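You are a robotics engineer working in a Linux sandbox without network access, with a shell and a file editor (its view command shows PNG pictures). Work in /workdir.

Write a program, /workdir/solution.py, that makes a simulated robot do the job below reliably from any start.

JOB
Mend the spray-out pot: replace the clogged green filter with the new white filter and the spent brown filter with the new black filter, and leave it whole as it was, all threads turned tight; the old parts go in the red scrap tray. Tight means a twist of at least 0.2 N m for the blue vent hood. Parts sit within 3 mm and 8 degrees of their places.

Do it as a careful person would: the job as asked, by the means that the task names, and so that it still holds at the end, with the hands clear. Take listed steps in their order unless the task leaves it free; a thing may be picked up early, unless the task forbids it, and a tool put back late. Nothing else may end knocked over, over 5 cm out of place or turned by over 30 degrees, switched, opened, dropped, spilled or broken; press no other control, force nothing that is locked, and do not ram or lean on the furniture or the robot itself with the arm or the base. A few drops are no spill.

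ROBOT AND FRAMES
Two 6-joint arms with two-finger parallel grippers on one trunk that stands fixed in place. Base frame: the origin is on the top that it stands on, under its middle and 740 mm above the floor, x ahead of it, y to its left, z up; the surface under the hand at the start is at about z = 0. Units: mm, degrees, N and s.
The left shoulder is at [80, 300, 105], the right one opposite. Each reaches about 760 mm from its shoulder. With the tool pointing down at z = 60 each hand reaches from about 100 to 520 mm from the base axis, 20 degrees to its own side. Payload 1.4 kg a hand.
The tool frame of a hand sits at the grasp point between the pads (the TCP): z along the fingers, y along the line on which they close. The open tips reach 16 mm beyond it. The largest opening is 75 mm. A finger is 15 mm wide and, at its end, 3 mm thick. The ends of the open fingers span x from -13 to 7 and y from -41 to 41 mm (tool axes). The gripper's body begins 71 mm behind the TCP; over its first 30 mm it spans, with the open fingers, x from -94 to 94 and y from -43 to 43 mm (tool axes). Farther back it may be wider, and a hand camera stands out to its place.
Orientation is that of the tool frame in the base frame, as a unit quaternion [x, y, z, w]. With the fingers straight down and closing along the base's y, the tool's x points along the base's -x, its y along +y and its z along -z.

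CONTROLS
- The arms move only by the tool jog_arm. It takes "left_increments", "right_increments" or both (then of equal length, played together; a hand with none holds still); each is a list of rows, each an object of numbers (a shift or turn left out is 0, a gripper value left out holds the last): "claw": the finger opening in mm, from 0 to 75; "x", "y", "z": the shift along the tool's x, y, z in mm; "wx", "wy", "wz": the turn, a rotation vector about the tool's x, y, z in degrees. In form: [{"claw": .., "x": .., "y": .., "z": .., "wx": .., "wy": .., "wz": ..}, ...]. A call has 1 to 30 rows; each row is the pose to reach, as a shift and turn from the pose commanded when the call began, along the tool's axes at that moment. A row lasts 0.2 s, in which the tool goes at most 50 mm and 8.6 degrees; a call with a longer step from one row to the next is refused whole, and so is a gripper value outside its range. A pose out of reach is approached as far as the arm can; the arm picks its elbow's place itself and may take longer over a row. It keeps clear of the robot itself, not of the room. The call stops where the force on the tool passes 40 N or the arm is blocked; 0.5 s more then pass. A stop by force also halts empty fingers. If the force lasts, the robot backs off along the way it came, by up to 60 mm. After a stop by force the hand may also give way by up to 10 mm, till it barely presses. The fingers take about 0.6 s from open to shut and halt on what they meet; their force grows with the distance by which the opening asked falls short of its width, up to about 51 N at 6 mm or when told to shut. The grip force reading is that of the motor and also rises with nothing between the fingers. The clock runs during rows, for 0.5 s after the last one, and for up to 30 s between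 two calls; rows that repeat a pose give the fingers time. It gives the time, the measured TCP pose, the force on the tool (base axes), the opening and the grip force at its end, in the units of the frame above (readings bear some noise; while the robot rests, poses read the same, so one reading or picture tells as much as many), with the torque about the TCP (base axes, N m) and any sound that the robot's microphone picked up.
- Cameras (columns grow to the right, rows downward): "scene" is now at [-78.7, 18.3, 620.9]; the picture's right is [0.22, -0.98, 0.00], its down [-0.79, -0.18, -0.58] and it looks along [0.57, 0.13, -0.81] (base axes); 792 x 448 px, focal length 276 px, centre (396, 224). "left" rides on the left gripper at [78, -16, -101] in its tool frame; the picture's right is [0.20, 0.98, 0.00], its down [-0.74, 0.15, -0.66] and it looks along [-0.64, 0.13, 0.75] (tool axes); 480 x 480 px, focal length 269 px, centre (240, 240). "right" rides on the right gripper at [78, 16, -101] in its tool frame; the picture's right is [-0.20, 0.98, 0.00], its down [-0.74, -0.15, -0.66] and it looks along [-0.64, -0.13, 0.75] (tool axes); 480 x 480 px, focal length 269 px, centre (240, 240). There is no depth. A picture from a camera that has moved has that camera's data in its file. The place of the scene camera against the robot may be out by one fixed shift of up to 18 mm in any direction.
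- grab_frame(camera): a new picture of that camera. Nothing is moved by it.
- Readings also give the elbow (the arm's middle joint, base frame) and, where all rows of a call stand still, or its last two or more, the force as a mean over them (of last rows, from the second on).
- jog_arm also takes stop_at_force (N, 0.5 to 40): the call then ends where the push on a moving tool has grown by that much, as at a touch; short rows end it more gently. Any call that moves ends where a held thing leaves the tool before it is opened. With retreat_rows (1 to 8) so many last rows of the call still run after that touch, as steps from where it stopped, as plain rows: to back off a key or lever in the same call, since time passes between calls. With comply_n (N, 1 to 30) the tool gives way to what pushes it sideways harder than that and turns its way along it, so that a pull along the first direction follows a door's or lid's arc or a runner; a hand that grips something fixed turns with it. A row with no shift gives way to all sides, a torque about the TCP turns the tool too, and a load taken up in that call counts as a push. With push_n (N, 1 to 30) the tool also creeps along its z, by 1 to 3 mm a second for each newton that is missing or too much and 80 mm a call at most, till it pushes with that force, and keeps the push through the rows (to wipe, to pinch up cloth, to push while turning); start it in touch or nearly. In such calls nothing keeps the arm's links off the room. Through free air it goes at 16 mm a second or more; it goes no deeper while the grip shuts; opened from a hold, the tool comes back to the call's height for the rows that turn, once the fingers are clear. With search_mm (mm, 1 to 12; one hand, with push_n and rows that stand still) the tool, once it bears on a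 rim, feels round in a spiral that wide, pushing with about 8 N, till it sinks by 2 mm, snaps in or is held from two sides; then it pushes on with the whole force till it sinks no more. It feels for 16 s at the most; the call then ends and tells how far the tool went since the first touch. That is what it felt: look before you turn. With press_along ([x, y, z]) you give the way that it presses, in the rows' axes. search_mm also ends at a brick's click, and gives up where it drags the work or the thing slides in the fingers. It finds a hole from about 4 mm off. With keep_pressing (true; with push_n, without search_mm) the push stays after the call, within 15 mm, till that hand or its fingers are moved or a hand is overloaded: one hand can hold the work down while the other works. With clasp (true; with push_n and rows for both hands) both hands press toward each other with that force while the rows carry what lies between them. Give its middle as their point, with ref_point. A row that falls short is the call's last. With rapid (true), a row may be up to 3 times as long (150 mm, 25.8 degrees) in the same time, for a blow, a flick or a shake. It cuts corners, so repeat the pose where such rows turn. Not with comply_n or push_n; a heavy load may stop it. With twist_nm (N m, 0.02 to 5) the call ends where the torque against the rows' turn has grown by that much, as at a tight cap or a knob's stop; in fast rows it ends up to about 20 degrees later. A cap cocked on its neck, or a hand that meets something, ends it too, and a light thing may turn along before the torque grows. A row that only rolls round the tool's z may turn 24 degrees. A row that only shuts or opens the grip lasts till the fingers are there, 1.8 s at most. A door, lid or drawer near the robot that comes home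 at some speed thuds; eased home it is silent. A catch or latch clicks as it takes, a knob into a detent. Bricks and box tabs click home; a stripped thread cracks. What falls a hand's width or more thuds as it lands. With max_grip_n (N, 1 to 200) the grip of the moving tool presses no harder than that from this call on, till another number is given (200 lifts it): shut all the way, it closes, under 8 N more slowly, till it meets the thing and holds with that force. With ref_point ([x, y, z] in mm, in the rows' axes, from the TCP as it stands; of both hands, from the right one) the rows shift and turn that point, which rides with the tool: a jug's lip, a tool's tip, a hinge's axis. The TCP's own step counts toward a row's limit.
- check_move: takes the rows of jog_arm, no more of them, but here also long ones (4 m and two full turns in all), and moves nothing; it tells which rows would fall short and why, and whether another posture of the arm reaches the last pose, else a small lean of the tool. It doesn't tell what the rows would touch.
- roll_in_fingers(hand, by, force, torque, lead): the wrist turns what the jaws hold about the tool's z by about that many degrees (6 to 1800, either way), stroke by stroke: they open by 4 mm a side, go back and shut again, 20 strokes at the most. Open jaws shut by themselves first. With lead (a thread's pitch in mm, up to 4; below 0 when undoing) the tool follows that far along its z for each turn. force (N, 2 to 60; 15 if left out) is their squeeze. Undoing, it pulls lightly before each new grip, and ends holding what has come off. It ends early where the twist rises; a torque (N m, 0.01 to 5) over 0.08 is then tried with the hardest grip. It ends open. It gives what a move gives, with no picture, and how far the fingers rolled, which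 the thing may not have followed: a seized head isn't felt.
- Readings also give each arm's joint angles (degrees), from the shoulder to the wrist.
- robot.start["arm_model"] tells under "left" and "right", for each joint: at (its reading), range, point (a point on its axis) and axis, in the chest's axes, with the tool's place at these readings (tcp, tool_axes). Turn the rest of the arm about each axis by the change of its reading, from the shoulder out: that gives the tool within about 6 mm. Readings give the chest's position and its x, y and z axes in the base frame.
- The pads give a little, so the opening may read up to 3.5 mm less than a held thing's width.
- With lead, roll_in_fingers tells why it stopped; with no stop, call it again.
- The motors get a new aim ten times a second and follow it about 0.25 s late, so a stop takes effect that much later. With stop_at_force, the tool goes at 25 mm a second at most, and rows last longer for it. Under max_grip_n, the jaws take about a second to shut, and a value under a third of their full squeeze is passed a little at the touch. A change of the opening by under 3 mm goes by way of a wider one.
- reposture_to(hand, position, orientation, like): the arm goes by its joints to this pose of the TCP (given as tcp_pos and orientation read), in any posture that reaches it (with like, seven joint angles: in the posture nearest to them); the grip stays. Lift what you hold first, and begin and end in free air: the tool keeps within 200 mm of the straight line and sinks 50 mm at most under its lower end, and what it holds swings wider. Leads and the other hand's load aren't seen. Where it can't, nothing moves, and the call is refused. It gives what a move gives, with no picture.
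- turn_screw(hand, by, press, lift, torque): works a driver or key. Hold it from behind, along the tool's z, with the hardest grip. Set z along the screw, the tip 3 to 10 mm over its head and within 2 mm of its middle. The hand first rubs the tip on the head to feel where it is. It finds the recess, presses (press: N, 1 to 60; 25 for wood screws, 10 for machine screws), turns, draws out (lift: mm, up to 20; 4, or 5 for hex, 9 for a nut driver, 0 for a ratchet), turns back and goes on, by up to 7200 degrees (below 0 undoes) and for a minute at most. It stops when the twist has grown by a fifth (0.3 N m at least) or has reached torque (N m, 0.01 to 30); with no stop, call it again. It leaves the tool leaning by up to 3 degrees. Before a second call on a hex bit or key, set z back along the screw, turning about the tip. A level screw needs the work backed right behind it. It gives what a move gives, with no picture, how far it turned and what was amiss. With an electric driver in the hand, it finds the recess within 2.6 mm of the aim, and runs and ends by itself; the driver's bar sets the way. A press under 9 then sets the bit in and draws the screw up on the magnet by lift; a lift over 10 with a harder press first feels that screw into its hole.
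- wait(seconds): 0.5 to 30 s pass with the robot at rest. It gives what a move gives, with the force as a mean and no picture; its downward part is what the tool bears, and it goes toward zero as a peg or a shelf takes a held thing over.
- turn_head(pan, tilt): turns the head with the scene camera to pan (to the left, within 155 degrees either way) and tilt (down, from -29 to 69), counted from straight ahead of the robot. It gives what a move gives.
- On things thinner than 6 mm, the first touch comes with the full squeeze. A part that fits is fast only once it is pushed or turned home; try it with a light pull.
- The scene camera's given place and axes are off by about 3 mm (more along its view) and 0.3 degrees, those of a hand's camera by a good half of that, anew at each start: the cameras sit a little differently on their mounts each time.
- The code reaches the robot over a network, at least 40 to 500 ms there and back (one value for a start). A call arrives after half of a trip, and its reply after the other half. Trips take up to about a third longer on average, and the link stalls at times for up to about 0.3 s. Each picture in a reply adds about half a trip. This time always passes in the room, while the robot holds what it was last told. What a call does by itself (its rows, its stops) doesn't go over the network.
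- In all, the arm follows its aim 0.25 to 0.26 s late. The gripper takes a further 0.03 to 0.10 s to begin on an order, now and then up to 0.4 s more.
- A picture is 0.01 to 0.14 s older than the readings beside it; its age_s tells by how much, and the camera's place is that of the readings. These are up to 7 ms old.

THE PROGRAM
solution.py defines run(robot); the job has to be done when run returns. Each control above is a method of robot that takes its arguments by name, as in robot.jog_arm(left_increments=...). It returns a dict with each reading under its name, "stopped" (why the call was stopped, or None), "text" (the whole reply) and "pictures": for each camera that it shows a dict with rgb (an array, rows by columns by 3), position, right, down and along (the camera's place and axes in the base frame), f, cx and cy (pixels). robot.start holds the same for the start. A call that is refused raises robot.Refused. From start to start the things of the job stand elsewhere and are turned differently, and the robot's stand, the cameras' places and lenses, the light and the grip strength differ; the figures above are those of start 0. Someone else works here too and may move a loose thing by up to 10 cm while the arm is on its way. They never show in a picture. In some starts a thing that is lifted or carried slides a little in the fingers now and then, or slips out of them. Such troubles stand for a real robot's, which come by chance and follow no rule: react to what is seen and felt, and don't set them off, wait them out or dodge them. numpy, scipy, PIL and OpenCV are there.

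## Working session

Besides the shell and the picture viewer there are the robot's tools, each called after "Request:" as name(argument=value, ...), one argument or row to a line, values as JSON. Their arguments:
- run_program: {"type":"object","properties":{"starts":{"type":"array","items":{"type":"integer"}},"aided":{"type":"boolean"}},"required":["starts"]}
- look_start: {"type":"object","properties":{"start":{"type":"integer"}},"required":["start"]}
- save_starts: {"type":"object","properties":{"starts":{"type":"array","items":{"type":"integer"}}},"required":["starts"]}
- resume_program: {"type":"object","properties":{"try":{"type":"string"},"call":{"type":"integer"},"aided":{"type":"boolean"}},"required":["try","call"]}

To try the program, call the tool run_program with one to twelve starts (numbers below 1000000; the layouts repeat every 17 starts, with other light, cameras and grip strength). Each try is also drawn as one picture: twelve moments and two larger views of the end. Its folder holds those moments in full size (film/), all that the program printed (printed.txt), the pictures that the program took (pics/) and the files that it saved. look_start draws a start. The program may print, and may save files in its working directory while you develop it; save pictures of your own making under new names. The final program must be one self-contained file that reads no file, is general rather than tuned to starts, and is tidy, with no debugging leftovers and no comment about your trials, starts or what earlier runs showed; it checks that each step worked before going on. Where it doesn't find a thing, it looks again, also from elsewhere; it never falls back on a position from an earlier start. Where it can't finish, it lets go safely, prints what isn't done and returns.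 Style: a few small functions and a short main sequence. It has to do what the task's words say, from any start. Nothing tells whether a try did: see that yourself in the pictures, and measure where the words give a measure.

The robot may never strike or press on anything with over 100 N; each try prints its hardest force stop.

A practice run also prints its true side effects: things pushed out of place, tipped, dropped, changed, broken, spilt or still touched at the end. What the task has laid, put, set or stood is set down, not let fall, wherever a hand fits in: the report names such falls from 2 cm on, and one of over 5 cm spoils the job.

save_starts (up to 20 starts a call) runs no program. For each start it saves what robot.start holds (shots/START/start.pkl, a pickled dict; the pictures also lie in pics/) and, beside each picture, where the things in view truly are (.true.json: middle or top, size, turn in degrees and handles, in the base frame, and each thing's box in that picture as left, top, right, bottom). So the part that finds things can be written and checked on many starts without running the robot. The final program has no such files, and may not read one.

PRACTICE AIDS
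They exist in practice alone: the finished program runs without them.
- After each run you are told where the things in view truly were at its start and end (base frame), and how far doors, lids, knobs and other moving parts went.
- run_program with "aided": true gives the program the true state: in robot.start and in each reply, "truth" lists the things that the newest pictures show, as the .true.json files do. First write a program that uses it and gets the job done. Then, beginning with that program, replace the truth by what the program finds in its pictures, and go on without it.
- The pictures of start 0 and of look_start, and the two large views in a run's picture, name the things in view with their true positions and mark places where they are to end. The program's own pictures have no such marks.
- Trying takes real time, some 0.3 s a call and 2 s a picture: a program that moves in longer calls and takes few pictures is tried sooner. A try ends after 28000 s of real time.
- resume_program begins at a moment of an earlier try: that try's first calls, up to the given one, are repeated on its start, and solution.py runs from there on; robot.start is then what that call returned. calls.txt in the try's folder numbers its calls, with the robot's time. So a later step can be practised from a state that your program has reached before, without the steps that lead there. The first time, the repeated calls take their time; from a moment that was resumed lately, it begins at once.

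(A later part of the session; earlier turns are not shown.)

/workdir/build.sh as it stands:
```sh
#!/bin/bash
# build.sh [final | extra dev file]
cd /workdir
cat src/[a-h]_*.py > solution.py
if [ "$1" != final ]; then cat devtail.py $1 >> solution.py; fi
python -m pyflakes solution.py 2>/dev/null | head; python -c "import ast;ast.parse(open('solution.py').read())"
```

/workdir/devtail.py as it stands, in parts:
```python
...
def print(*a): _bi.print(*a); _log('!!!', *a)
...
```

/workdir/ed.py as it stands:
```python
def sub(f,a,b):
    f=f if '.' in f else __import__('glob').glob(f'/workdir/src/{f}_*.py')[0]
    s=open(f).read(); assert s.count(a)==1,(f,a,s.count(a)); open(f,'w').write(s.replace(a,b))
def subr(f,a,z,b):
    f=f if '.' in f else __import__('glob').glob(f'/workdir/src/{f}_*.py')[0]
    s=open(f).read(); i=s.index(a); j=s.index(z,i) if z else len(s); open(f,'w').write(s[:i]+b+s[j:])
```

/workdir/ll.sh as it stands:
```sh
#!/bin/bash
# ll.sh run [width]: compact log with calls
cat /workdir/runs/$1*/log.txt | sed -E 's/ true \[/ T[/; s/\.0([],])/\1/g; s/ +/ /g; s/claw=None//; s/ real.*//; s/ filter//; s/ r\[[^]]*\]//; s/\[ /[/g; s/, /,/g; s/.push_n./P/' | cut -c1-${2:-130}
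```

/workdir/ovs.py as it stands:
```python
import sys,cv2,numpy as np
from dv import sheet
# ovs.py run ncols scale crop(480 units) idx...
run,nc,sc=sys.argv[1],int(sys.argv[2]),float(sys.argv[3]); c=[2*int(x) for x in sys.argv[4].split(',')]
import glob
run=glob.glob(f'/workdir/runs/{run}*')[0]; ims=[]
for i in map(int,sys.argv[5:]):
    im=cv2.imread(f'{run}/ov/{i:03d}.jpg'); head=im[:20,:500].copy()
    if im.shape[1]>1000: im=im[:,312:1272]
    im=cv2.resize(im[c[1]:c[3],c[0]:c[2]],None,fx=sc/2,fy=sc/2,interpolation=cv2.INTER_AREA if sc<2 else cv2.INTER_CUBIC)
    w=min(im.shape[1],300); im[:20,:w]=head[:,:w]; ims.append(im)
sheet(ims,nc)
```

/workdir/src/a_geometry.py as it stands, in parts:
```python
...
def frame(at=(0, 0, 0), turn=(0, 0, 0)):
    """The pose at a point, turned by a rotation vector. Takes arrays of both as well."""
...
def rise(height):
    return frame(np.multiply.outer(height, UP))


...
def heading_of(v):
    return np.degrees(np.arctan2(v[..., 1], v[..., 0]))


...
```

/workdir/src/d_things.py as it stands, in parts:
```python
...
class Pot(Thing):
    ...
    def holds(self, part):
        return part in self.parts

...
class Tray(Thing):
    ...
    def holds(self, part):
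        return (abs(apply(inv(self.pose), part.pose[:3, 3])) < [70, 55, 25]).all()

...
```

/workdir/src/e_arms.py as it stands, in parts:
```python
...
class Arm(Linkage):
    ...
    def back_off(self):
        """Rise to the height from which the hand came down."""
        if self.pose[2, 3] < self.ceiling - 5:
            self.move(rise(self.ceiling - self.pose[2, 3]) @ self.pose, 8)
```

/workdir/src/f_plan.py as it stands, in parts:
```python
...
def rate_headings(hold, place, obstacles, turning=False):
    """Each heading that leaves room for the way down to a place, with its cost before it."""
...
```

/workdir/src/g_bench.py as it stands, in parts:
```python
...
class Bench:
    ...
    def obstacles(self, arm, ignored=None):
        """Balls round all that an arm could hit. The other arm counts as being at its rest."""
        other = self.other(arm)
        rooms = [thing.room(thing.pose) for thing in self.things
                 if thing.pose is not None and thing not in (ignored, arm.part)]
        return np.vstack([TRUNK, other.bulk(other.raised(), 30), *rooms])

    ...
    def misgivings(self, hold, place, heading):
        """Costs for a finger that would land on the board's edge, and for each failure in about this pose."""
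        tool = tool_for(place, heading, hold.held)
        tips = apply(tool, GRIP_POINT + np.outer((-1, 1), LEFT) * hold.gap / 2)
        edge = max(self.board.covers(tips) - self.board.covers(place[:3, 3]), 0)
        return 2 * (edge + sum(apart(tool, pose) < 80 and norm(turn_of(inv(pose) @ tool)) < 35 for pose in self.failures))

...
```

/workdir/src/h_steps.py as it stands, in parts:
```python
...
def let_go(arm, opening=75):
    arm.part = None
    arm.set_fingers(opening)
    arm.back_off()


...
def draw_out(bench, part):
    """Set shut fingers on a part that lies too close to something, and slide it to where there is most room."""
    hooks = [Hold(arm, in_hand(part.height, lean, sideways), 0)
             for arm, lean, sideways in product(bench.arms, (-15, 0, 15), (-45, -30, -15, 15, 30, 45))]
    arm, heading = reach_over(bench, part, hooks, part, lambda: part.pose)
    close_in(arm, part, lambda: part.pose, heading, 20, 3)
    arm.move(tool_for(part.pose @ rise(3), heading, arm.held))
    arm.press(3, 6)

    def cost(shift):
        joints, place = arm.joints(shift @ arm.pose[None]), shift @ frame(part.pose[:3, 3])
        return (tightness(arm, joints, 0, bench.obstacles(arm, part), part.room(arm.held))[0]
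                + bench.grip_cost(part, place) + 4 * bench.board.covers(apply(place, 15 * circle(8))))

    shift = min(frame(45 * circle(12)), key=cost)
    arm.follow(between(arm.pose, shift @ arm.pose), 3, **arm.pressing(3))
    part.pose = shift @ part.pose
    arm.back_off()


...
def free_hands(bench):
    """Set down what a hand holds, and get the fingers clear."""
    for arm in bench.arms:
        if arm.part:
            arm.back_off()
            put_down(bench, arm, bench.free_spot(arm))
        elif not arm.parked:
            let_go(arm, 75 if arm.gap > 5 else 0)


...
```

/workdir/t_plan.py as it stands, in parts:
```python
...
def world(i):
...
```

```bash
cd /workdir; python - <<'E'
from ed import *
sub('h','''    part.pose = shift @ part.pose
    arm.back_off()
''','''    part.pose = shift @ part.pose
    let_go(arm, 30)  # opening frees the tips, should they be wedged in a bore
''')
sub('h','let_go(arm, 75 if arm.gap > 5 else 0)','let_go(arm, 75 if arm.gap > 35 else 30)')
E
export OMP_NUM_THREADS=1 OPENBLAS_NUM_THREADS=1; cat > t_tmp.py <<'E'
from t_plan import *
for i in range(17):
    b,s=world(i); b.pot.parts=[]; b.hood.pose=frame((100,-120,0)); o=f'{i:2d}'
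    for p in (b.white,b.black):
        ch=sorted([(h.cost+c+b.misgivings(h,p.pose,hd),c,h.cost,b.misgivings(h,p.pose,hd),h.arm.side[0],np.degrees(np.arcsin(-h.held[0,2])),hd-heading_of(p.pose[:3,3]-h.arm.base)) for h in b.holds(p,b.pot.pose@rise(16)) for c,hd in rate_headings(h,p.pose,b.obstacles(h.arm,p))])
        o+=' | '+', '.join('%.1f+%.1f+%.1f %s %.0f %.0f'%c[1:] for c in ch[:2])
        p.pose=None
    print(o)
E
python t_tmp.py; ./build.sh
```

```text
 0 | 0.1+0.4+0.0 l 20 0, 0.1+0.4+0.0 l 20 -15 | 0.1+0.4+0.0 l 20 0, 0.1+0.4+0.0 l 20 15
 1 | 0.2+0.5+0.0 l 20 0, 0.3+0.5+0.0 l 20 -15 | 0.2+0.5+0.0 l 20 0, 0.2+0.5+0.0 l 20 -15
 2 | 0.2+0.7+0.0 l 16 0, 0.2+0.7+0.0 l 16 -15 | 0.1+0.7+0.0 l 16 30, 0.1+0.7+0.0 l 16 15
 3 | 0.1+0.3+0.0 l 20 -30, 0.1+0.4+0.0 l 24 -30 | 0.2+0.3+0.0 l 20 0, 0.3+0.3+0.0 l 20 -15
 4 | 0.3+0.3+0.0 r 20 -30, 0.3+0.4+0.0 r 24 -30 | 0.1+0.7+0.0 l 24 15, 0.1+0.7+0.0 l 24 30
 5 | 0.2+0.3+0.0 r 20 0, 0.2+0.3+0.0 r 20 -15 | 0.2+1.3+0.0 l 32 0, 0.2+1.3+0.0 l 32 15
 6 | 0.2+0.7+0.0 l 24 -45, 0.2+0.8+0.0 l 28 -45 | 0.6+0.1+0.0 r 16 30, 0.6+0.0+0.0 r 20 30
 7 | 0.6+0.3+0.1 l 20 90, 0.6+0.3+0.1 l 20 -90 | 0.2+0.3+0.0 l 20 0, 0.2+0.3+0.0 l 20 -15
 8 | 0.4+0.4+0.0 l 20 0, 0.4+0.4+0.0 l 20 -15 | 0.1+0.4+1.2 l 20 30, 0.3+0.5+1.2 l 24 30
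 9 | 0.2+0.2+0.3 l 20 15, 0.2+0.2+0.3 l 16 15 | 0.6+0.2+1.0 l 16 30, 0.1+0.2+1.6 l 20 45
10 | 0.3+0.6+0.0 l 24 -60, 0.3+0.6+0.0 l 24 60 | 0.7+0.9+0.0 l 32 -75, 0.9+0.8+0.0 l 20 45
11 | 0.2+0.2+0.0 l 20 0, 0.2+0.2+0.0 l 20 -15 | 0.5+0.3+0.0 l 16 60, 0.6+0.2+0.0 l 20 60
12 | 0.1+0.6+0.0 l 24 0, 0.1+0.6+0.0 l 24 -15 | 0.5+0.1+0.0 r 20 0, 0.6+0.1+0.0 r 24 0
13 | 0.4+0.4+0.0 l 20 30, 0.5+0.4+0.0 l 20 15 | 0.3+4.5+0.0 l -16 45, 0.4+4.5+0.0 l -16 60
14 | 0.3+0.4+0.0 l 20 0, 0.3+0.4+0.0 l 20 -15 | 0.1+0.4+0.0 l 20 0, 0.1+0.4+0.0 l 20 -15
15 | 0.3+0.8+0.0 l 32 -15, 0.3+0.8+0.0 l 32 -30 | 0.2+0.4+0.0 l 20 0, 0.2+0.4+0.0 l 20 -15
16 | 0.4+0.1+0.0 r 20 0, 0.4+0.1+0.0 r 20 -15 | 2.8+4.0+2.0 l 0 45, 5.5+3.2+2.0 l 12 60
```

Request:
run_program(
  starts=[611,628,645,612,613,614,615,616,617,618,619,620],
)

```text
start 611: the program ran to its end; ended at 916 s after 351 calls; force stops 0; side effects: pot carbon is still touched; picture: runs/038_start611/film.png
truly, at the start (base frame, mm): spray-out pot middle [248.0, -90.0, 71.0], turned -68.0 degrees; white filter middle [168.0, 70.0, 17.0], turned 128.0 degrees; black filter middle [127.0, 208.0, 13.0], turned -162.0 degrees; blue vent hood middle [262.0, -125.0, 121.0], turned -68.0 degrees; scrap tray top [413.0, -321.0, 4.0], turned -81.0 degrees; red scrap tray middle [413.0, -321.0, 11.0], turned -81.0 degrees; red bead middle [619.0, -382.0, 7.0], turned -44.0 degrees; spray-out pot leaflet middle [438.0, 77.0, 133.0], turned -39.0 degrees; filter board middle [103.0, 110.0, 7.0], turned -48.0 degrees
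truly, at the end (base frame, mm): spray-out pot middle [248.0, -90.0, 71.0], turned -67.0 degrees; white filter middle [262.0, -124.0, 114.0], turned 113.0 degrees; black filter middle [276.0, 305.0, 193.0], turned -148.0 degrees; blue vent hood middle [113.0, -124.0, 23.0], turned 68.0 degrees; clogged green filter middle [407.0, -284.0, 12.0], turned -154.0 degrees; spent brown filter middle [419.0, -359.0, 12.0], turned -152.0 degrees; scrap tray top [413.0, -321.0, 4.0], turned -81.0 degrees; red scrap tray middle [413.0, -321.0, 11.0], turned -81.0 degrees; brass key peg middle [124.0, -396.0, 11.0], turned -44.0 degrees; spray-out pot leaflet middle [438.0, 77.0, 133.0], turned -39.0 degrees; filter board middle [99.0, 93.0, 7.0], turned -48.0 degrees; red bead middle [619.0, -382.0, 7.0], turned -44.0 degrees
the black filter is nowhere to be seen
the black filter is nowhere to be seen
the black filter is nowhere to be seen
the black filter is nowhere to be seen
the black filter is nowhere to be seen
the black filter is nowhere to be seen
the black filter is nowhere to be seen
Not done: fit the black filter, screw the hood on tight

start 628: the program ran to its end; ended at 1028 s after 380 calls; force stops 0; side effects: pot carbon is still touched; picture: runs/038_start628/film.png
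truly, at the start (base frame, mm): spray-out pot middle [248.0, -90.0, 71.0], turned -68.0 degrees; white filter middle [168.0, 70.0, 17.0], turned 128.0 degrees; black filter middle [127.0, 208.0, 13.0], turned -162.0 degrees; blue vent hood middle [262.0, -125.0, 121.0], turned -68.0 degrees; scrap tray top [413.0, -321.0, 4.0], turned -81.0 degrees; red scrap tray middle [413.0, -321.0, 11.0], turned -81.0 degrees; red bead middle [619.0, -382.0, 7.0], turned -44.0 degrees; spray-out pot leaflet middle [441.0, 78.0, 133.0], turned -39.0 degrees; filter board middle [103.0, 110.0, 7.0], turned -48.0 degrees
truly, at the end (base frame, mm): spray-out pot middle [248.0, -90.0, 71.0], turned -67.0 degrees; white filter middle [262.0, -125.0, 114.0], turned 127.0 degrees; black filter middle [278.0, 300.0, 192.0], turned -177.0 degrees; blue vent hood middle [111.0, -125.0, 23.0], turned 65.0 degrees; clogged green filter middle [406.0, -283.0, 12.0], turned -155.0 degrees; spent brown filter middle [420.0, -356.0, 12.0], turned -135.0 degrees; scrap tray top [413.0, -321.0, 4.0], turned -81.0 degrees; red scrap tray middle [413.0, -321.0, 11.0], turned -81.0 degrees; brass key peg middle [124.0, -396.0, 11.0], turned -44.0 degrees; spray-out pot leaflet middle [442.0, 79.0, 133.0], turned -40.0 degrees; filter board middle [103.0, 110.0, 7.0], turned -48.0 degrees; red bead middle [619.0, -382.0, 7.0], turned -44.0 degrees
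the black filter is nowhere to be seen
the black filter is nowhere to be seen
the black filter is nowhere to be seen
the black filter is nowhere to be seen
the black filter is nowhere to be seen
the black filter is nowhere to be seen
the black filter is nowhere to be seen
Not done: fit the black filter, screw the hood on tight

start 645: the program ran to its end; ended at 923 s after 353 calls; force stops 0; side effects: pot carbon is still touched; picture: runs/038_start645/film.png
truly, at the start (base frame, mm): spray-out pot middle [248.0, -90.0, 71.0], turned -68.0 degrees; white filter middle [168.0, 70.0, 17.0], turned 128.0 degrees; black filter middle [127.0, 208.0, 13.0], turned -162.0 degrees; blue vent hood middle [262.0, -125.0, 121.0], turned -68.0 degrees; scrap tray top [413.0, -321.0, 4.0], turned -81.0 degrees; red scrap tray middle [413.0, -321.0, 11.0], turned -81.0 degrees; red bead middle [619.0, -382.0, 7.0], turned -44.0 degrees; spray-out pot leaflet middle [438.0, 77.0, 133.0], turned -39.0 degrees; filter board middle [103.0, 110.0, 7.0], turned -48.0 degrees
truly, at the end (base frame, mm): spray-out pot middle [248.0, -90.0, 71.0], turned -67.0 degrees; white filter middle [263.0, -124.0, 114.0], turned 96.0 degrees; black filter middle [276.0, 300.0, 192.0], turned -135.0 degrees; blue vent hood middle [111.0, -125.0, 23.0], turned 65.0 degrees; clogged green filter middle [406.0, -283.0, 12.0], turned -154.0 degrees; spent brown filter middle [420.0, -357.0, 12.0], turned -150.0 degrees; scrap tray top [413.0, -321.0, 4.0], turned -81.0 degrees; red scrap tray middle [413.0, -321.0, 11.0], turned -81.0 degrees; brass key peg middle [124.0, -396.0, 11.0], turned -44.0 degrees; spray-out pot leaflet middle [438.0, 77.0, 133.0],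 turned -39.0 degrees; filter board middle [99.0, 92.0, 7.0], turned -48.0 degrees; red bead middle [619.0, -382.0, 7.0], turned -44.0 degrees
the black filter is nowhere to be seen
the black filter is nowhere to be seen
the black filter is nowhere to be seen
the black filter is nowhere to be seen
the black filter is nowhere to be seen
the black filter is nowhere to be seen
the black filter is nowhere to be seen
Not done: fit the black filter, screw the hood on tight

start 612: the program ran to its end; ended at 682 s after 309 calls; force stops 0; side effects: none; picture: runs/038_start612/film.png
truly, at the start (base frame, mm): spray-out pot middle [298.0, 1.0, 71.0], turned -112.0 degrees; white filter middle [339.0, 387.0, 8.0], turned -113.0 degrees; black filter middle [302.0, 286.0, 15.0], turned -75.0 degrees; blue vent hood middle [283.0, -34.0, 121.0], turned -112.0 degrees; scrap tray top [307.0, -239.0, 4.0], turned -105.0 degrees; red scrap tray middle [307.0, -239.0, 11.0], turned -105.0 degrees; red bead middle [318.0, -458.0, 7.0], turned -89.0 degrees; filter board middle [224.0, 218.0, 7.0], turned -97.0 degrees; spray-out pot leaflet middle [545.0, -26.0, 133.0], turned -86.0 degrees
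truly, at the end (base frame, mm): spray-out pot middle [298.0, 1.0, 71.0], turned -112.0 degrees; white filter middle [284.0, -34.0, 114.0], turned 172.0 degrees; black filter middle [284.0, -33.0, 130.0], turned -130.0 degrees; blue vent hood middle [284.0, -34.0, 121.0], turned 0.0 degrees; clogged green filter middle [299.0, -275.0, 12.0], turned -125.0 degrees; spent brown filter middle [319.0, -203.0, 12.0], turned -126.0 degrees; scrap tray top [307.0, -239.0, 4.0], turned -105.0 degrees; red scrap tray middle [307.0, -239.0, 11.0], turned -105.0 degrees; filter board middle [224.0, 218.0, 7.0], turned -97.0 degrees; red bead middle [318.0, -458.0, 7.0], turned -89.0 degrees; spray-out pot leaflet middle [545.0, -26.0, 133.0], turned -86.0 degrees
The pot is mended.

start 613: the program ran to its end; ended at 646 s after 311 calls; force stops 0; side effects: none; picture: runs/038_start613/film.png
truly, at the start (base frame, mm): spray-out pot middle [317.0, 22.0, 71.0], turned -51.0 degrees; white filter middle [408.0, 273.0, 8.0], turned 105.0 degrees; black filter middle [368.0, 372.0, 8.0], turned 111.0 degrees; blue vent hood middle [341.0, -6.0, 121.0], turned -51.0 degrees; scrap tray top [286.0, -233.0, 4.0], turned -107.0 degrees; red scrap tray middle [286.0, -233.0, 11.0], turned -107.0 degrees; filter board middle [282.0, 234.0, 7.0], turned -90.0 degrees; red bead middle [318.0, -458.0, 7.0], turned -89.0 degrees; spray-out pot leaflet middle [548.0, 23.0, 133.0], turned -90.0 degrees
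truly, at the end (base frame, mm): spray-out pot middle [318.0, 22.0, 71.0], turned -51.0 degrees; white filter middle [340.0, -6.0, 114.0], turned 77.0 degrees; black filter middle [341.0, -6.0, 130.0], turned 55.0 degrees; blue vent hood middle [341.0, -6.0, 121.0], turned 78.0 degrees; clogged green filter middle [277.0, -270.0, 12.0], turned -71.0 degrees; spent brown filter middle [300.0, -194.0, 12.0], turned -63.0 degrees; scrap tray top [286.0, -233.0, 4.0], turned -107.0 degrees; filter board middle [282.0, 234.0, 7.0], turned -90.0 degrees; red scrap tray middle [286.0, -233.0, 11.0], turned -107.0 degrees; red bead middle [318.0, -458.0, 7.0], turned -89.0 degrees; spray-out pot leaflet middle [548.0, 23.0, 133.0], turned -90.0 degrees
The pot is mended.

start 614: the program ran to its end; ended at 644 s after 304 calls; force stops 0; side effects: none; picture: runs/038_start614/film.png
truly, at the start (base frame, mm): spray-out pot middle [146.0, 151.0, 71.0], turned -165.0 degrees; white filter middle [372.0, 370.0, 8.0], turned 135.0 degrees; black filter middle [259.0, 294.0, 17.0], turned 165.0 degrees; blue vent hood middle [110.0, 141.0, 121.0], turned -165.0 degrees; scrap tray top [169.0, -66.0, 4.0], turned -58.0 degrees; red bead middle [268.0, -308.0, 7.0], turned -89.0 degrees; filter board middle [204.0, 353.0, 7.0], turned -87.0 degrees; spray-out pot leaflet middle [476.0, 53.0, 133.0], turned -100.0 degrees; red scrap tray middle [169.0, -66.0, 11.0], turned -58.0 degrees
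truly, at the end (base frame, mm): spray-out pot middle [145.0, 149.0, 71.0], turned -163.0 degrees; blue vent hood middle [109.0, 139.0, 121.0], turned -57.0 degrees; clogged green filter middle [149.0, -35.0, 12.0], turned -85.0 degrees; spent brown filter middle [191.0, -97.0, 12.0], turned -127.0 degrees; scrap tray top [169.0, -66.0, 4.0], turned -58.0 degrees; red bead middle [268.0, -308.0, 7.0], turned -89.0 degrees; filter board middle [204.0, 353.0, 7.0], turned -87.0 degrees; red scrap tray middle [169.0, -66.0, 11.0], turned -58.0 degrees; spray-out pot leaflet middle [476.0, 53.0, 133.0], turned -100.0 degrees
The pot is mended.

start 615: the program ran to its end; ended at 557 s after 304 calls; force stops 0; side effects: none; picture: runs/038_start615/film.png
truly, at the start (base frame, mm): spray-out pot middle [192.0, -27.0, 71.0], turned -117.0 degrees; white filter middle [302.0, 336.0, 15.0], turned 109.0 degrees; black filter middle [337.0, 82.0, 8.0], turned 98.0 degrees; blue vent hood middle [175.0, -61.0, 121.0], turned -117.0 degrees; scrap tray top [236.0, -279.0, 4.0], turned -119.0 degrees; filter board middle [343.0, 243.0, 7.0], turned -110.0 degrees; red scrap tray middle [236.0, -279.0, 11.0], turned -119.0 degrees; red bead middle [318.0, -458.0, 7.0], turned -89.0 degrees; spray-out pot leaflet middle [540.0, -119.0, 133.0], turned -88.0 degrees
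truly, at the end (base frame, mm): spray-out pot middle [193.0, -30.0, 71.0], turned -120.0 degrees; blue vent hood middle [174.0, -62.0, 121.0], turned 9.0 degrees; clogged green filter middle [216.0, -316.0, 12.0], turned -129.0 degrees; spent brown filter middle [256.0, -249.0, 12.0], turned -126.0 degrees; scrap tray top [236.0, -279.0, 4.0], turned -119.0 degrees; red scrap tray middle [236.0, -279.0, 11.0], turned -119.0 degrees; filter board middle [343.0, 243.0, 7.0], turned -110.0 degrees; red bead middle [318.0, -458.0, 7.0], turned -89.0 degrees; spray-out pot leaflet middle [540.0, -119.0, 133.0], turned -88.0 degrees; brass key peg middle [-42.0, -118.0, 11.0], turned -89.0 degrees
The pot is mended.

start 616: the program ran to its end; ended at 594 s after 324 calls; force stops 0; side effects: none; picture: runs/038_start616/film.png
truly, at the start (base frame, mm): spray-out pot middle [338.0, -11.0, 71.0], turned -93.0 degrees; white filter middle [220.0, -6.0, 8.0], turned 33.0 degrees; black filter middle [272.0, 343.0, 8.0], turned 1.0 degrees; blue vent hood middle [337.0, -48.0, 121.0], turned -93.0 degrees; scrap tray top [289.0, -247.0, 4.0], turned -86.0 degrees; red scrap tray middle [289.0, -247.0, 11.0], turned -86.0 degrees; filter board middle [301.0, 190.0, 7.0], turned -91.0 degrees; spray-out pot leaflet middle [582.0, -57.0, 133.0], turned -89.0 degrees
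truly, at the end (base frame, mm): spray-out pot middle [339.0, -11.0, 71.0], turned -93.0 degrees; white filter middle [336.0, -48.0, 114.0], turned 10.0 degrees; black filter middle [337.0, -48.0, 130.0], turned -74.0 degrees; blue vent hood middle [337.0, -48.0, 121.0], turned 46.0 degrees; clogged green filter middle [287.0, -207.0, 12.0], turned -87.0 degrees; spent brown filter middle [293.0, -289.0, 12.0], turned -177.0 degrees; scrap tray top [289.0, -247.0, 4.0], turned -86.0 degrees; red scrap tray middle [289.0, -247.0, 11.0], turned -86.0 degrees; filter board middle [301.0, 190.0, 7.0], turned -91.0 degrees; red bead middle [318.0, -508.0, 7.0], turned -89.0 degrees; spray-out pot leaflet middle [582.0, -57.0, 133.0], turned -89.0 degrees
the black filter slipped out of the fingers
The pot is mended.

start 617: the program ran to its end; ended at 565 s after 313 calls; force stops 0; side effects: none; picture: runs/038_start617/film.png
truly, at the start (base frame, mm): spray-out pot middle [368.0, -50.0, 71.0], turned -86.0 degrees; white filter middle [180.0, 22.0, 8.0], turned 131.0 degrees; black filter middle [382.0, 321.0, 8.0], turned 94.0 degrees; blue vent hood middle [371.0, -87.0, 121.0], turned -86.0 degrees; scrap tray top [249.0, -275.0, 4.0], turned -84.0 degrees; red scrap tray middle [249.0, -275.0, 11.0], turned -84.0 degrees; red bead middle [318.0, -458.0, 7.0], turned -89.0 degrees; filter board middle [215.0, 265.0, 7.0], turned -78.0 degrees; spray-out pot leaflet middle [574.0, 14.0, 133.0], turned -88.0 degrees
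truly, at the end (base frame, mm): spray-out pot middle [369.0, -50.0, 71.0], turned -86.0 degrees; white filter middle [372.0, -87.0, 114.0], turned 97.0 degrees; black filter middle [371.0, -87.0, 130.0], turned 42.0 degrees; blue vent hood middle [371.0, -87.0, 121.0], turned 40.0 degrees; clogged green filter middle [243.0, -230.0, 12.0], turned -58.0 degrees; spent brown filter middle [255.0, -317.0, 12.0], turned -157.0 degrees; scrap tray top [249.0, -275.0, 4.0], turned -84.0 degrees; red scrap tray middle [249.0, -275.0, 11.0], turned -84.0 degrees; filter board middle [215.0, 265.0, 7.0], turned -78.0 degrees; red bead middle [318.0, -458.0, 7.0], turned -89.0 degrees; spray-out pot leaflet middle [574.0, 14.0, 133.0], turned -88.0 degrees
The pot is mended.

start 618: the program ran to its end; ended at 602 s after 311 calls; force stops 0; side effects: none; picture: runs/038_start618/film.png
truly, at the start (base frame, mm): spray-out pot middle [202.0, -85.0, 71.0], turned -80.0 degrees; white filter middle [199.0, 104.0, 13.0], turned -82.0 degrees; black filter middle [340.0, 14.0, 8.0], turned 60.0 degrees; blue vent hood middle [208.0, -122.0, 121.0], turned -80.0 degrees; scrap tray top [266.0, -305.0, 4.0], turned -60.0 degrees; red scrap tray middle [266.0, -305.0, 11.0], turned -60.0 degrees; filter board middle [233.0, 200.0, 7.0], turned -102.0 degrees; spray-out pot leaflet middle [521.0, -38.0, 133.0], turned -86.0 degrees
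truly, at the end (base frame, mm): spray-out pot middle [202.0, -85.0, 71.0], turned -81.0 degrees; white filter middle [208.0, -122.0, 114.0], turned -73.0 degrees; black filter middle [207.0, -121.0, 130.0], turned 28.0 degrees; blue vent hood middle [208.0, -122.0, 121.0], turned 43.0 degrees; clogged green filter middle [247.0, -276.0, 12.0], turned -153.0 degrees; spent brown filter middle [289.0, -339.0, 12.0], turned -139.0 degrees; scrap tray top [266.0, -305.0, 4.0], turned -60.0 degrees; red scrap tray middle [266.0, -305.0, 11.0], turned -60.0 degrees; filter board middle [233.0, 200.0, 7.0], turned -102.0 degrees; spray-out pot leaflet middle [521.0, -38.0, 133.0], turned -86.0 degrees; brass key peg middle [-92.0, -168.0, 11.0], turned -89.0 degrees
The pot is mended.

start 619: the program ran to its end; ended at 584 s after 318 calls; force stops 0; side effects: none; picture: runs/038_start619/film.png
truly, at the start (base frame, mm): spray-out pot middle [241.0, 29.0, 71.0], turned -87.0 degrees; white filter middle [274.0, 327.0, 14.0], turned -180.0 degrees; black filter middle [375.0, 272.0, 8.0], turned -38.0 degrees; blue vent hood middle [243.0, -8.0, 121.0], turned -87.0 degrees; scrap tray top [277.0, -256.0, 4.0], turned -101.0 degrees; red scrap tray middle [277.0, -256.0, 11.0], turned -101.0 degrees; filter board middle [241.0, 226.0, 7.0], turned -84.0 degrees; spray-out pot leaflet middle [562.0, 36.0, 133.0], turned -92.0 degrees
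truly, at the end (base frame, mm): spray-out pot middle [241.0, 29.0, 71.0], turned -86.0 degrees; white filter middle [243.0, -8.0, 114.0], turned 39.0 degrees; black filter middle [243.0, -8.0, 130.0], turned -51.0 degrees; blue vent hood middle [243.0, -8.0, 121.0], turned 8.0 degrees; clogged green filter middle [267.0, -296.0, 12.0], turned -99.0 degrees; spent brown filter middle [286.0, -223.0, 12.0], turned -125.0 degrees; scrap tray top [277.0, -256.0, 4.0], turned -101.0 degrees; red scrap tray middle [277.0, -256.0, 11.0], turned -101.0 degrees; filter board middle [241.0, 226.0, 7.0], turned -84.0 degrees; red bead middle [318.0, -458.0, 7.0], turned -89.0 degrees; spray-out pot leaflet middle [562.0, 36.0, 133.0], turned -92.0 degrees; brass key peg middle [-42.0, -118.0, 11.0], turned -89.0 degrees
the black filter is not where it was
The pot is mended.

start 620: the program ran to its end; ended at 600 s after 309 calls; force stops 0; side effects: none; picture: runs/038_start620/film.png
truly, at the start (base frame, mm): spray-out pot middle [253.0, -16.0, 71.0], turned -72.0 degrees; white filter middle [447.0, 363.0, 8.0], turned 13.0 degrees; black filter middle [212.0, 211.0, 14.0], turned 46.0 degrees; blue vent hood middle [264.0, -51.0, 121.0], turned -72.0 degrees; scrap tray top [241.0, -248.0, 4.0], turned -81.0 degrees; filter board middle [296.0, 224.0, 7.0], turned -106.0 degrees; red scrap tray middle [241.0, -248.0, 11.0], turned -81.0 degrees; red bead middle [318.0, -458.0, 7.0], turned -89.0 degrees; spray-out pot leaflet middle [543.0, -111.0, 133.0], turned -102.0 degrees
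truly, at the end (base frame, mm): spray-out pot middle [253.0, -16.0, 71.0], turned -72.0 degrees; white filter middle [264.0, -52.0, 114.0], turned -43.0 degrees; black filter middle [265.0, -52.0, 130.0], turned 86.0 degrees; blue vent hood middle [265.0, -52.0, 121.0], turned 8.0 degrees; clogged green filter middle [236.0, -206.0, 12.0], turned -50.0 degrees; spent brown filter middle [246.0, -292.0, 12.0], turned -160.0 degrees; scrap tray top [241.0, -248.0, 4.0], turned -81.0 degrees; red scrap tray middle [241.0, -248.0, 11.0], turned -81.0 degrees; filter board middle [296.0, 224.0, 7.0], turned -106.0 degrees; red bead middle [318.0, -458.0, 7.0], turned -89.0 degrees; spray-out pot leaflet middle [543.0, -111.0, 133.0], turned -102.0 degrees
The pot is mended.
```

```bash
cd /workdir; for s in 611 628 645; do echo $s; ./ll.sh 038_start$s 150 | awk '/bring \[.black/{f=1} /nowhere/{if(f)exit} f' | grep -v "NO black" | grep -vE "^ check" | head -34; ./ll.sh 038_start$s 150 | awk '/bring \[.black/{f=1} /draw_out/{if(f)exit} f' | grep -E "^ check" | head -8; done
```

```text
611
== bring ['black','pot'] #167
== pick_up ['black'] #167
== draw_out ['black'] #167
 #168 t348 r n10  p[269.4 -298.4 210.1] e[-0.6 1.6 0.1] F[2.6,-0.4,2.8] T[0,0.01,0.07] g54.9 
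 #169 t349 l n2 claw=0 p[268.9 300.5 208.4] e[-1.2 0.6 -0.2] F[0.3,-0.2,-0.3] T[-0.02,0,0.04] g0.0 
 #171 t354 l n22  p[124.3 207.5 100. ] e[1.2 0.8 4.4] F[0.1,-0.3,1.5] T[0.03,0.08,0] g0.0 
 approach left lean 15 side 30 heading -11 rel 45 to [121.7 208.7 5.6]
 v42 #172 black m=0.75 [122.2 208.2 4.2] t[-8.7 13.5] h-1 tones [-129. 2. 6.] rim -47
 #174 t359 l n5  p[125.7 206. 51.5] e[0.1 -0.4 -0.4] F[0.3,-0.4,0.1] T[0.04,-0.03,0.04] g0.0 
 v43 #175 black m=0.78 [122.8 207.7 5.3] t[-9. 13.9] h-1 tones [-137. -1. 5.] rim -50
 #176 t361 l n2  p[126.8 206.7 34.6] e[-0.3 0.2 -1.4] F[-1.3,0.4,1] T[0.04,0.01,0] g0.0 
 #177 t363 l n7  {P: 3} p[126.2 207.3 29.1] e[-0.6 0.6 -5.5] F[-1.7,-1.1,3.4] T[0.05,-0.03,0] g0.0 
 #179 t370 l n15  {P: 3} p[123. 187. 27.] e[-3.2 24.7 -2.1] F[0.7,-4.3,21.6] T[-0.18,-0.23,-0.02] g0.0 fell short
 STOP fell short None
 #180 t371 l n2 claw=30 p[124.5 186.5 28.4] e[1.5 -0.5 -2.6] F[1.7,-4.1,13.7] T[-0.31,0.03,0.09] g0.3 
 #181 t373 l n9  p[124.2 182.1 88.6] e[-0.3 -4.4 -5.3] F[-0.2,0,-0.9] T[0,0.01,0.01] g3.0 
 #182 t380 l n2 claw=64 p[123.2 182.4 89.4] e[-1. 0.3 0.8] F[-0.7,0,0.2] T[0.02,-0.01,-0.01] g3.4 
 #184 t383 l n11  p[124. 163. 87.6] e[0.8 0.9 0.6] F[1,1.9,-0.4] T[-0.02,-0.01,-0.01] g3.8 
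 approach left lean 32 side 0 heading 40 rel 105 to [122.8 162.7 5.3]
 #188 t400 l n10  p[268.1 300.1 209.2] e[-1.9 0.1 -0.8] F[-1.9,1.5,0.2] T[-0.01,0.01,0] g4.5 
 #191 t410 l n7  p[242.1 194.9 210.4] e[0.2 -0.1 0.4] F[-0.1,0.6,1.9] T[0.06,0.07,0.08] g5.0 
 #194 t420 l n6  p[148.1 109.3 209.8] e[-0.6 -0.4 -0.2] F[0.6,-2.3,1.3] T[0.04,0,-0.08] g5.5 
 #197 t433 l n13  p[267. 300.5 207.3] e[-3. 0.5 -2.7] F[-0.2,1.3,1.1] T[0,0.04,-0.08] g5.8 
 #200 t443 r n5  p[241.7 -197.7 209.3] e[-0.2 -2.7 -0.7] F[1.1,0.1,-0.2] T[0.03,-0.06,-0.03] g54.9 
 #203 t458 r n6  p[147.3 -110. 208.9] e[-1.5 -0.4 -1.1] F[-0.2,2.3,0.9] T[0.02,-0.02,-0.06] g54.9 
 #206 t473 r n11  p[273.1 -296.9 210.9] e[3. 3.1 0.9] F[1.2,0.2,0.4] T[0.01,-0.03,0.07] g54.9 
628
== bring ['black','pot'] #167
== pick_up ['black'] #167
 #168 t366 r n10  p[269.2 -300. 209.7] e[-0.8 -0. -0.3] F[1.9,-0.1,2.5] T[-0.02,0.04,0.04] g54.6 
 #169 t368 l n2 claw=64 p[269.9 300.2 209.4] e[-0.9 -0.4 0. ] F[0,0.4,0.1] T[0.02,-0.01,0] g63.9 
 #171 t372 l n13  p[144.2 211.2 86.8] e[2. 1.3 -0.5] F[0.3,1.1,0.7] T[0.06,-0.06,-0.06] g63.9 
 approach left lean -16 side 0 heading 37 rel 90 to [134.7 202.6 8.6]
 v42 #172 black m=0.64 [220.8 234.3 -13.7] t[-2.3 0.9] h-0 tones [-103. -1. 5.] rim -45
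 #174 t385 l n26  p[217.4 240.7 66.9] e[-2.9 0.1 -0. ] F[0.1,0.5,1.8] T[0.05,0.07,0.04] g63.9 
 approach left lean 32 side 0 heading -82 rel -60 to [220.8 234.3 -13.7]
 v45 #177 black m=0.45 [237.3 242.5 -11.3] t[-7.3 -6. ] h0 tones [-94. -0. 7.] rim -45
 #179 t395 l n2  p[234.9 249.5 68.1] e[0.5 -0. -0.8] F[2.1,1.3,1.3] T[0.06,0.07,0] g63.9 
 approach left lean 28 side 0 heading -78 rel -60 to [237.3 242.5 -11.3]
 v48 #182 black m=0.51 [234.6 242.1 -7.7] t[-4. -2.7] h-0 tones [-93. -0. 8.] rim -41
 #184 t405 l n1  p[233.9 248.8 72. ] e[1.3 -0.1 -0.6] F[0.2,-2,-0.9] T[0.06,-0.04,0.05] g63.9 
 approach left lean 32 side 0 heading -78 rel -60 to [234.6 242.1 -7.7]
 v51 #187 black m=0.52 [232.5 241.2 -4.3] t[-2.5 -1.2] h-0 tones [-90. -0. 8.] rim -38
 #189 t414 l n1  p[229.8 247.9 76.2] e[-1. -0.4 0.4] F[-0.2,-0.8,-1.5] T[0.06,0.04,0.03] g63.9 
 approach left lean 36 side 0 heading -79 rel -60 to [232.5 241.2 -4.3]
 v54 #192 black m=0.52 [230.5 240. -1. ] t[-2.8 -0.3] h-0 tones [-87. -0. 7.] rim -36
== draw_out ['black'] #192
 #193 t424 l n2 claw=0 p[230.3 247.2 76.6] e[0.5 -0.7 0.4] F[0.9,0,0.2] T[-0.03,-0.01,0.02] g0.0 
 #195 t430 l n24  p[226.1 248.7 88.4] e[-1.2 1.5 0.5] F[2.6,1.5,1.6] T[0.03,0.03,-0.04] g0.0 
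 approach left lean 0 side -30 heading 41 rel 60 to [230.5 240. -1. ]
 v57 #198 black m=0.55 [228.1 237. 4. ] t[-7. -0.3] h-0 tones [-86. -0. 7.] rim -23
 #200 t438 l n2  p[228.1 242.5 94.7] e[1.1 -1.5 0.8] F[-2.4,-1.4,-1.1] T[0.01,-0.07,-0.01] g0.0 
 approach left lean 0 side -15 heading 39 rel 60 to [228.1 237. 4. ]
 v58 #201 black m=0.59 [220.2 241.1 -3. ] t[0.5 -1. ] h-0 tones [-44. -2. 9.] rim 37
 #203 t443 l n5  p[217.7 244.7 46.3] e[-1. 0.3 0.7] F[1.1,0.7,1.7] T[-0.03,0.04,-0.02] g0.0 
 v59 #204 black m=0.69 [217.9 240.2 -2.2] t[0.2 -0.5] h-0 tones [-30. -4. 12.] rim 51
 #205 t444 l n2  p[216.5 243.9 29.6] e[-0.2 0.3 0.2] F[0.6,0,1.9] T[0.03,0.02,-0.02] g0.0 
 #206 t446 l n7  {P: 3} p[216.3 243.6 26.6] e[-0.2 -0.3 -3. ] F[0.2,-0.6,5.2] T[0.08,0.04,0.01] g0.0 
 #207 t448 l n6  {P: 3} p[215.9 242.9 26. ] e[-0.4 -0.7 -0.6] F[0.5,0.7,6] T[0.09,0.01,0.01] g0.0 
 #208 t453 l n16  {P: 3} p[219.6 281.7 24.5] e[3.7 -6.2 -1.5] F[-1.3,-3.6,5.2] T[0.01,-0.1,0.03] g0.0 
 #209 t454 l n2 claw=30 p[222.1 282.7 27.5] e[2.5 1. -1. ] F[0.7,-2.3,3] T[0.01,-0.11,0.01] g6.5 
645
== bring ['black','pot'] #169
== pick_up ['black'] #169
== draw_out ['black'] #169
 #170 t350 r n7  p[271.6 -300.2 211. ] e[1.6 -0.2 1. ] F[1.4,0.1,1.9] T[-0.01,0.02,0.07] g54.9 
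 #171 t352 l n2 claw=0 p[270.2 300. 209.9] e[1.5 -0. -0.7] F[-0.9,0.3,-1] T[0.02,-0.05,-0.02] g0.0 
 #173 t355 l n9  p[119.5 205.8 99.7] e[-0.6 -0.3 0.7] F[0.7,0.1,1.1] T[0,0.08,-0.01] g0.0 
 approach left lean 15 side 30 heading -13 rel 45 to [118.5 207.5 9.1]
 v43 #174 black m=0.75 [121.6 207.7 5.9] t[-8.6 13.5] h-1 tones [-147. 2. 4.] rim -63
 #176 t359 l n4  p[126.4 206.5 53.5] e[1.6 0.5 -0.2] F[-0.2,-0.4,0.9] T[0.05,-0.03,-0.02] g0.0 
 v44 #177 black m=0.74 [122.3 207.2 6.3] t[-8.9 13.5] h-1 tones [-154. 1. 4.] rim -66
 #178 t360 l n2  p[126.4 205.6 37.1] e[0.2 -0.5 0.1] F[-0.1,0.7,-0.1] T[0.04,-0.03,-0.01] g0.0 
 #179 t362 l n7  {P: 3} p[126.1 205.6 29.9] e[-0.3 0. -7.2] F[0.1,-0.4,2.7] T[0.01,0,0.01] g0.0 
 #181 t369 l n15  {P: 3} p[122.5 186.6 27.7] e[-3.6 26. -2.2] F[-1.6,-5,20.8] T[-0.15,-0.38,-0.02] g0.0 fell short
 STOP fell short None
 #182 t370 l n2 claw=30 p[123. 186.5 29.4] e[0.5 -0.1 -2.3] F[0.5,-0.2,8.1] T[-0.24,0.06,0.1] g0.3 
 #183 t373 l n9  p[124. 182. 90.4] e[1. -4.5 -5.3] F[-0.4,1.3,-2.1] T[-0.02,-0.01,-0.03] g2.4 
 #184 t379 l n2 claw=64 p[123.5 182.2 91.4] e[-0.5 0.2 1. ] F[-0.7,-1,0.2] T[-0.01,0,0.01] g3.0 
 #186 t382 l n11  p[122.8 162.6 88.6] e[0.3 0.9 0.6] F[-1.4,1,-0.3] T[0,-0.09,0.03] g3.0 
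 approach left lean 32 side 0 heading 39 rel 105 to [122.3 162.2 6.3]
 #190 t402 l n10  p[269. 299.7 208.9] e[-1. -0.3 -1.1] F[-0.5,0.4,0.4] T[0.02,0,0.05] g4.5 
 #193 t410 l n7  p[240.4 195.8 210.7] e[-1.5 0.8 0.7] F[1.4,-0.8,2.9] T[0,0.07,-0.04] g4.8 
 #196 t421 l n6  p[151. 108.9 209. ] e[2.3 -0.8 -1. ] F[-0.3,1.2,-1.6] T[0.01,0.02,-0.03] g5.4 
 #199 t435 l n13  p[267. 300.3 211.5] e[-3. 0.3 1.5] F[2.3,-0.5,1.7] T[-0.04,0.06,0] g6.0 
 #202 t445 r n5  p[241.4 -195.4 210.8] e[-0.5 -0.4 0.8] F[-1.2,-1.6,-1.9] T[0.02,-0.04,-0.01] g54.9 
 #205 t458 r n6  p[148. -109.6 209.4] e[-0.8 0.1 -0.7] F[0.8,1.2,2] T[-0.04,0.01,-0.04] g54.9 
 #208 t472 r n11  p[271.5 -298.9 210.2] e[1.5 1.1 0.2] F[-0.5,-0.2,-2.6] T[-0.01,0.01,0.03] g54.9 
```

```bash
cd /workdir; for s in 475 492 509 526; do echo $s; ./ll.sh 031_start$s 130 | awk '/bring \[.black/{f=1} /put_on_post/{if(f)exit} f' | grep -E "approach|==|!!!|STOP| v[0-9]+ #[0-9]+ (NO )?black" | head -24; done
```

```text
475
== bring ['black','pot'] #166
== pick_up ['black'] #166
== draw_out ['black'] #166
 approach left lean 15 side 30 heading -6 rel 45 to [126. 219.2 3.3]
 v42 #171 black m=0.71 [120.8 208. 5.5] t[-8.5 13.8] h-1 tones [-138. 2. 5.] rim -50
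 v43 #174 black m=0.77 [122. 207.6 6.2] t[-9.1 13.8] h-1 tones [-174. 4. 3.] rim -78
 STOP fell short None
 approach left lean 36 side 0 heading 33 rel 90 to [144.5 168.6 6.2]
 v44 #183 black m=0.77 [134.1 190.5 4.2] t[-7.6 13.2] h-1 tones [-153. 3. 2.] rim -56
 approach left lean 6 side 0 heading -101 rel -45 to [134.1 190.5 4.2]
 v45 #190 black m=0.61 [139.1 184.4 5.4] t[-8.1 11.8] h-1 tones [-170. 1. 7.] rim -59
 v46 #193 black m=0.59 [139.2 185.1 5. ] t[-8.6 11.3] h-1 tones [-175. 3. 6.] rim -12
 v47 #195 black m=0.55 [139.3 185.5 4.3] t[-8.7 11.5] h-1 tones [-172. 3. 1.] rim -22
 v48 #197 black m=0.50 [139.9 186.1 4.8] t[-8.7 11.5] h-1 tones [-182. 4. 5.] rim -21
== put_down ['pot'] #199
!!! there is no room for a hand with the black
== free_hands [] #199
== put_down ['free spot'] #200
 approach left lean 6 side 0 heading -53 rel 30 to [80. 140. 0.]
 approach left lean 6 side 0 heading -53 rel 30 to [80. 140. 0.]
 v52 #213 black m=0.68 [80.7 138.6 10.3] t[-0.7 0.1] h-53 tones [-160. 3. 3.] rim -57
== bring ['black','pot'] #213
== pick_up ['black'] #213
 approach right lean 24 side 0 heading 102 rel 15 to [80.7 138.6 10.3]
492
== bring ['black','pot'] #167
== pick_up ['black'] #167
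 approach left lean -16 side 0 heading 38 rel 90 to [130.1 208.7 7.6]
 v42 #172 NO black m=0.19 None 
 v43 #173 NO black m=0.20 None 
 v44 #174 black m=0.56 [128.4 207. 11.5] t[-11.5 12.8] h-1 tones [-84. -1. 8.] rim -17
== draw_out ['black'] #178
 approach left lean 0 side 45 heading -39 rel 15 to [128.4 207. 11.5]
 v45 #182 black m=0.70 [122.7 208.9 4.2] t[-7.8 13.6] h-1 tones [-147. 3. 7.] rim -81
 v46 #185 black m=0.74 [123. 208.2 5.9] t[-7.7 14.1] h-2 tones [-168. 3. 6.] rim -64
 v47 #187 black m=0.74 [123. 208.1 6.5] t[-8.1 14.3] h-2 tones [-160. 1. 6.] rim -66
 STOP fell short None
 approach right lean 36 side 0 heading 97 rel 15 to [123. 163.1 6.5]
 v48 #198 black m=0.65 [125.1 174.5 2.3] t[0.3 0.2] h-0 tones [-99. -2. 8.] rim -25
 approach right lean 36 side 0 heading 112 rel 30 to [125.1 174.5 2.3]
 v49 #209 black m=0.64 [124.5 173.9 2.1] t[0.3 0.1] h-0 tones [-107. -1. 8.] rim -14
 v50 #212 black m=0.60 [123.7 173.5 2.7] t[0.4 0.1] h-0 tones [-120. -0. 8.] rim -78
 v51 #214 black m=0.56 [122.4 172.8 1. ] t[0.3 0.1] h-0 tones [-118. -1. 9.] rim -77
 v52 #216 black m=0.54 [122.3 172.8 -0.3] t[0.2 0.1] h-0 tones [-120. -1. 8.] rim -76
 v53 #218 black m=0.57 [122.1 172.2 -1.4] t[-0.1 0.1] h-0 tones [-118. -1. 9.] rim -75
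 STOP fell short None
== put_down ['pot'] #221
 approach right lean 36 side 0 heading 42 rel 0 to [253.6 -127.7 121.7]
509
== bring ['black','pot'] #170
== pick_up ['black'] #170
 approach left lean -24 side 0 heading 35 rel 90 to [128.8 202.7 7.3]
 v44 #179 black m=0.48 [123. 204.6 5.7] t[1.5 7.2] h-1 tones [-53. -4. 9.] rim 33
 approach left lean 6 side 0 heading -12 rel 45 to [123. 204.6 5.7]
 v45 #182 black m=0.65 [124.4 204.2 2.5] t[-9.7 12.2] h-1 tones [-141. 0. 8.] rim -62
 v46 #185 black m=0.61 [125.2 204. 3.1] t[-10.2 11. ] h-1 tones [-131. -1. 11.] rim -70
 v47 #187 black m=0.62 [124.7 205. 3.3] t[-9.5 11.4] h-1 tones [-124. -3. 9.] rim -56
 v48 #189 black m=0.62 [124.3 205.4 3.4] t[-9.5 11.4] h-1 tones [-123. -1. 9.] rim -59
 v49 #191 black m=0.62 [123. 205.5 3.7] t[-9.1 11.8] h-1 tones [-126. -1. 10.] rim -63
== put_down ['pot'] #193
!!! there is no room for a hand with the black
== free_hands [] #193
== put_down ['free spot'] #194
 approach left lean 6 side 0 heading -53 rel 30 to [80. 140. 0.]
 v52 #204 black m=0.63 [80. 142. 7.8] t[-0.5 1.2] h-53 tones [-174. 6. 5.] rim -85
== bring ['black','pot'] #204
== pick_up ['black'] #204
 approach right lean 24 side 0 heading 102 rel 15 to [80. 142. 7.8]
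 v53 #209 black m=0.68 [70.7 147. 11.3] t[-0.6 -0.2] h-53 tones [-155. 2. 5.] rim -62
 v54 #212 black m=0.68 [68.9 146.4 11.4] t[-0.1 -0.3] h-53 tones [-190. 7. 3.] rim -118
 v55 #214 black m=0.58 [68.7 145.7 11.8] t[-0.4 -0.3] h-53 tones [-272. 6. 0.] rim -164
== put_down ['pot'] #216
 approach right lean 24 side 0 heading 42 rel 0 to [253.6 -128.7 121.8]
526
== bring ['black','pot'] #170
== pick_up ['black'] #170
== draw_out ['black'] #170
 approach left lean -15 side 45 heading -50 rel 0 to [126.1 220.2 3.1]
 v43 #175 black m=0.69 [122.9 208.7 4.4] t[-7.6 13.5] h-1 tones [-126. 2. 4.] rim -56
 v44 #178 black m=0.77 [124.7 208.3 6.3] t[-7.9 14.2] h-1 tones [-135. 1. 6.] rim -56
 STOP fell short None
 approach left lean 32 side 0 heading 40 rel 105 to [124.7 163.3 6.3]
 v45 #189 black m=0.62 [133.4 186.3 -2.3] t[-0.4 2.1] h-1 tones [-131. 2. 6.] rim -57
 approach right lean 36 side 0 heading 111 rel 30 to [133.4 186.3 -2.3]
 v46 #194 black m=0.66 [126.8 185.9 2.1] t[-0.1 0. ] h-1 tones [-100. -1. 8.] rim -14
 approach left lean 6 side 0 heading -15 rel 45 to [126.8 185.9 2.1]
 v47 #210 black m=0.59 [137.6 183.2 -2.2] t[0.1 0.8] h-1 tones [-110. -0. 8.] rim -26
 v48 #213 black m=0.63 [136.8 184.3 -1.2] t[-0.2 1. ] h-1 tones [-129. -1. 10.] rim -67
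 v49 #215 black m=0.63 [134.6 185.1 -2.6] t[0.4 1.6] h-1 tones [-138. -2. 12.] rim -77
 STOP stopped in row 1 (left hand): the force on the tool passed its limit at 46 N (the readings are from after the stop); the com
!!! the black is not where it was
== free_hands [] #216
== bring ['black','pot'] #218
== pick_up ['black'] #218
 approach right lean 36 side 0 heading 111 rel 30 to [134.6 185.1 -2.6]
 v50 #224 black m=0.67 [127. 186.4 1.7] t[0. 0.2] h-1 tones [-100. -1. 8.] rim -10
 approach left lean 6 side 0 heading -14 rel 45 to [127. 186.4 1.7]
 v51 #240 black m=0.60 [137.2 183.4 -2. ] t[-0.1 1.2] h-1 tones [-115. -0. 8.] rim -31
```

```bash
cd /workdir; ./ll.sh 038_start628 110 | grep -E " v(4[2-9]|5[0-4]) "; grep -h "board" runs/038_start6{11,28,45}/log.txt | cut -c1-100; python ovs.py 038_start628 3 0.45 0,0,960,960 42 43 44 46 49 58
```

```text
 v42 #172 black m=0.64 [220.8 234.3 -13.7] t[-2.3 0.9] h-0 tones [-103. -1. 5.] rim -45
 v43 #175 NO black m=0.20 None 
 v44 #176 NO black m=0.39 None 
 v45 #177 black m=0.45 [237.3 242.5 -11.3] t[-7.3 -6. ] h0 tones [-94. -0. 7.] rim -45
 v46 #180 NO black m=0.16 None 
 v47 #181 NO black m=0.15 None 
 v48 #182 black m=0.51 [234.6 242.1 -7.7] t[-4. -2.7] h-0 tones [-93. -0. 8.] rim -41
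 v49 #185 NO black m=0.17 None 
 v50 #186 NO black m=0.19 None 
 v51 #187 black m=0.52 [232.5 241.2 -4.3] t[-2.5 -1.2] h-0 tones [-90. -0. 8.] rim -38
 v52 #190 NO black m=0.19 None 
 v53 #191 NO black m=0.18 None 
 v54 #192 black m=0.52 [230.5 240. -1. ] t[-2.8 -0.3] h-0 tones [-87. -0. 7.] rim -36
    v2 #1 board m=-1.00 [ 95. 110.   9.] t[0. 0.] h132 
    v3 #4 board m=-1.00 [ 95. 110.   9.] t[0. 0.] h132 
    v2 #1 board m=-1.00 [112.5 107.5   9. ] t[0. 0.] h132 
    v3 #4 board m=-1.00 [112.5 107.5   9. ] t[0. 0.] h132 
    v2 #1 board m=-1.00 [ 95. 110.   9.] t[0. 0.] h132 
    v3 #4 board m=-1.00 [ 95. 110.   9.] t[0. 0.] h132 
```

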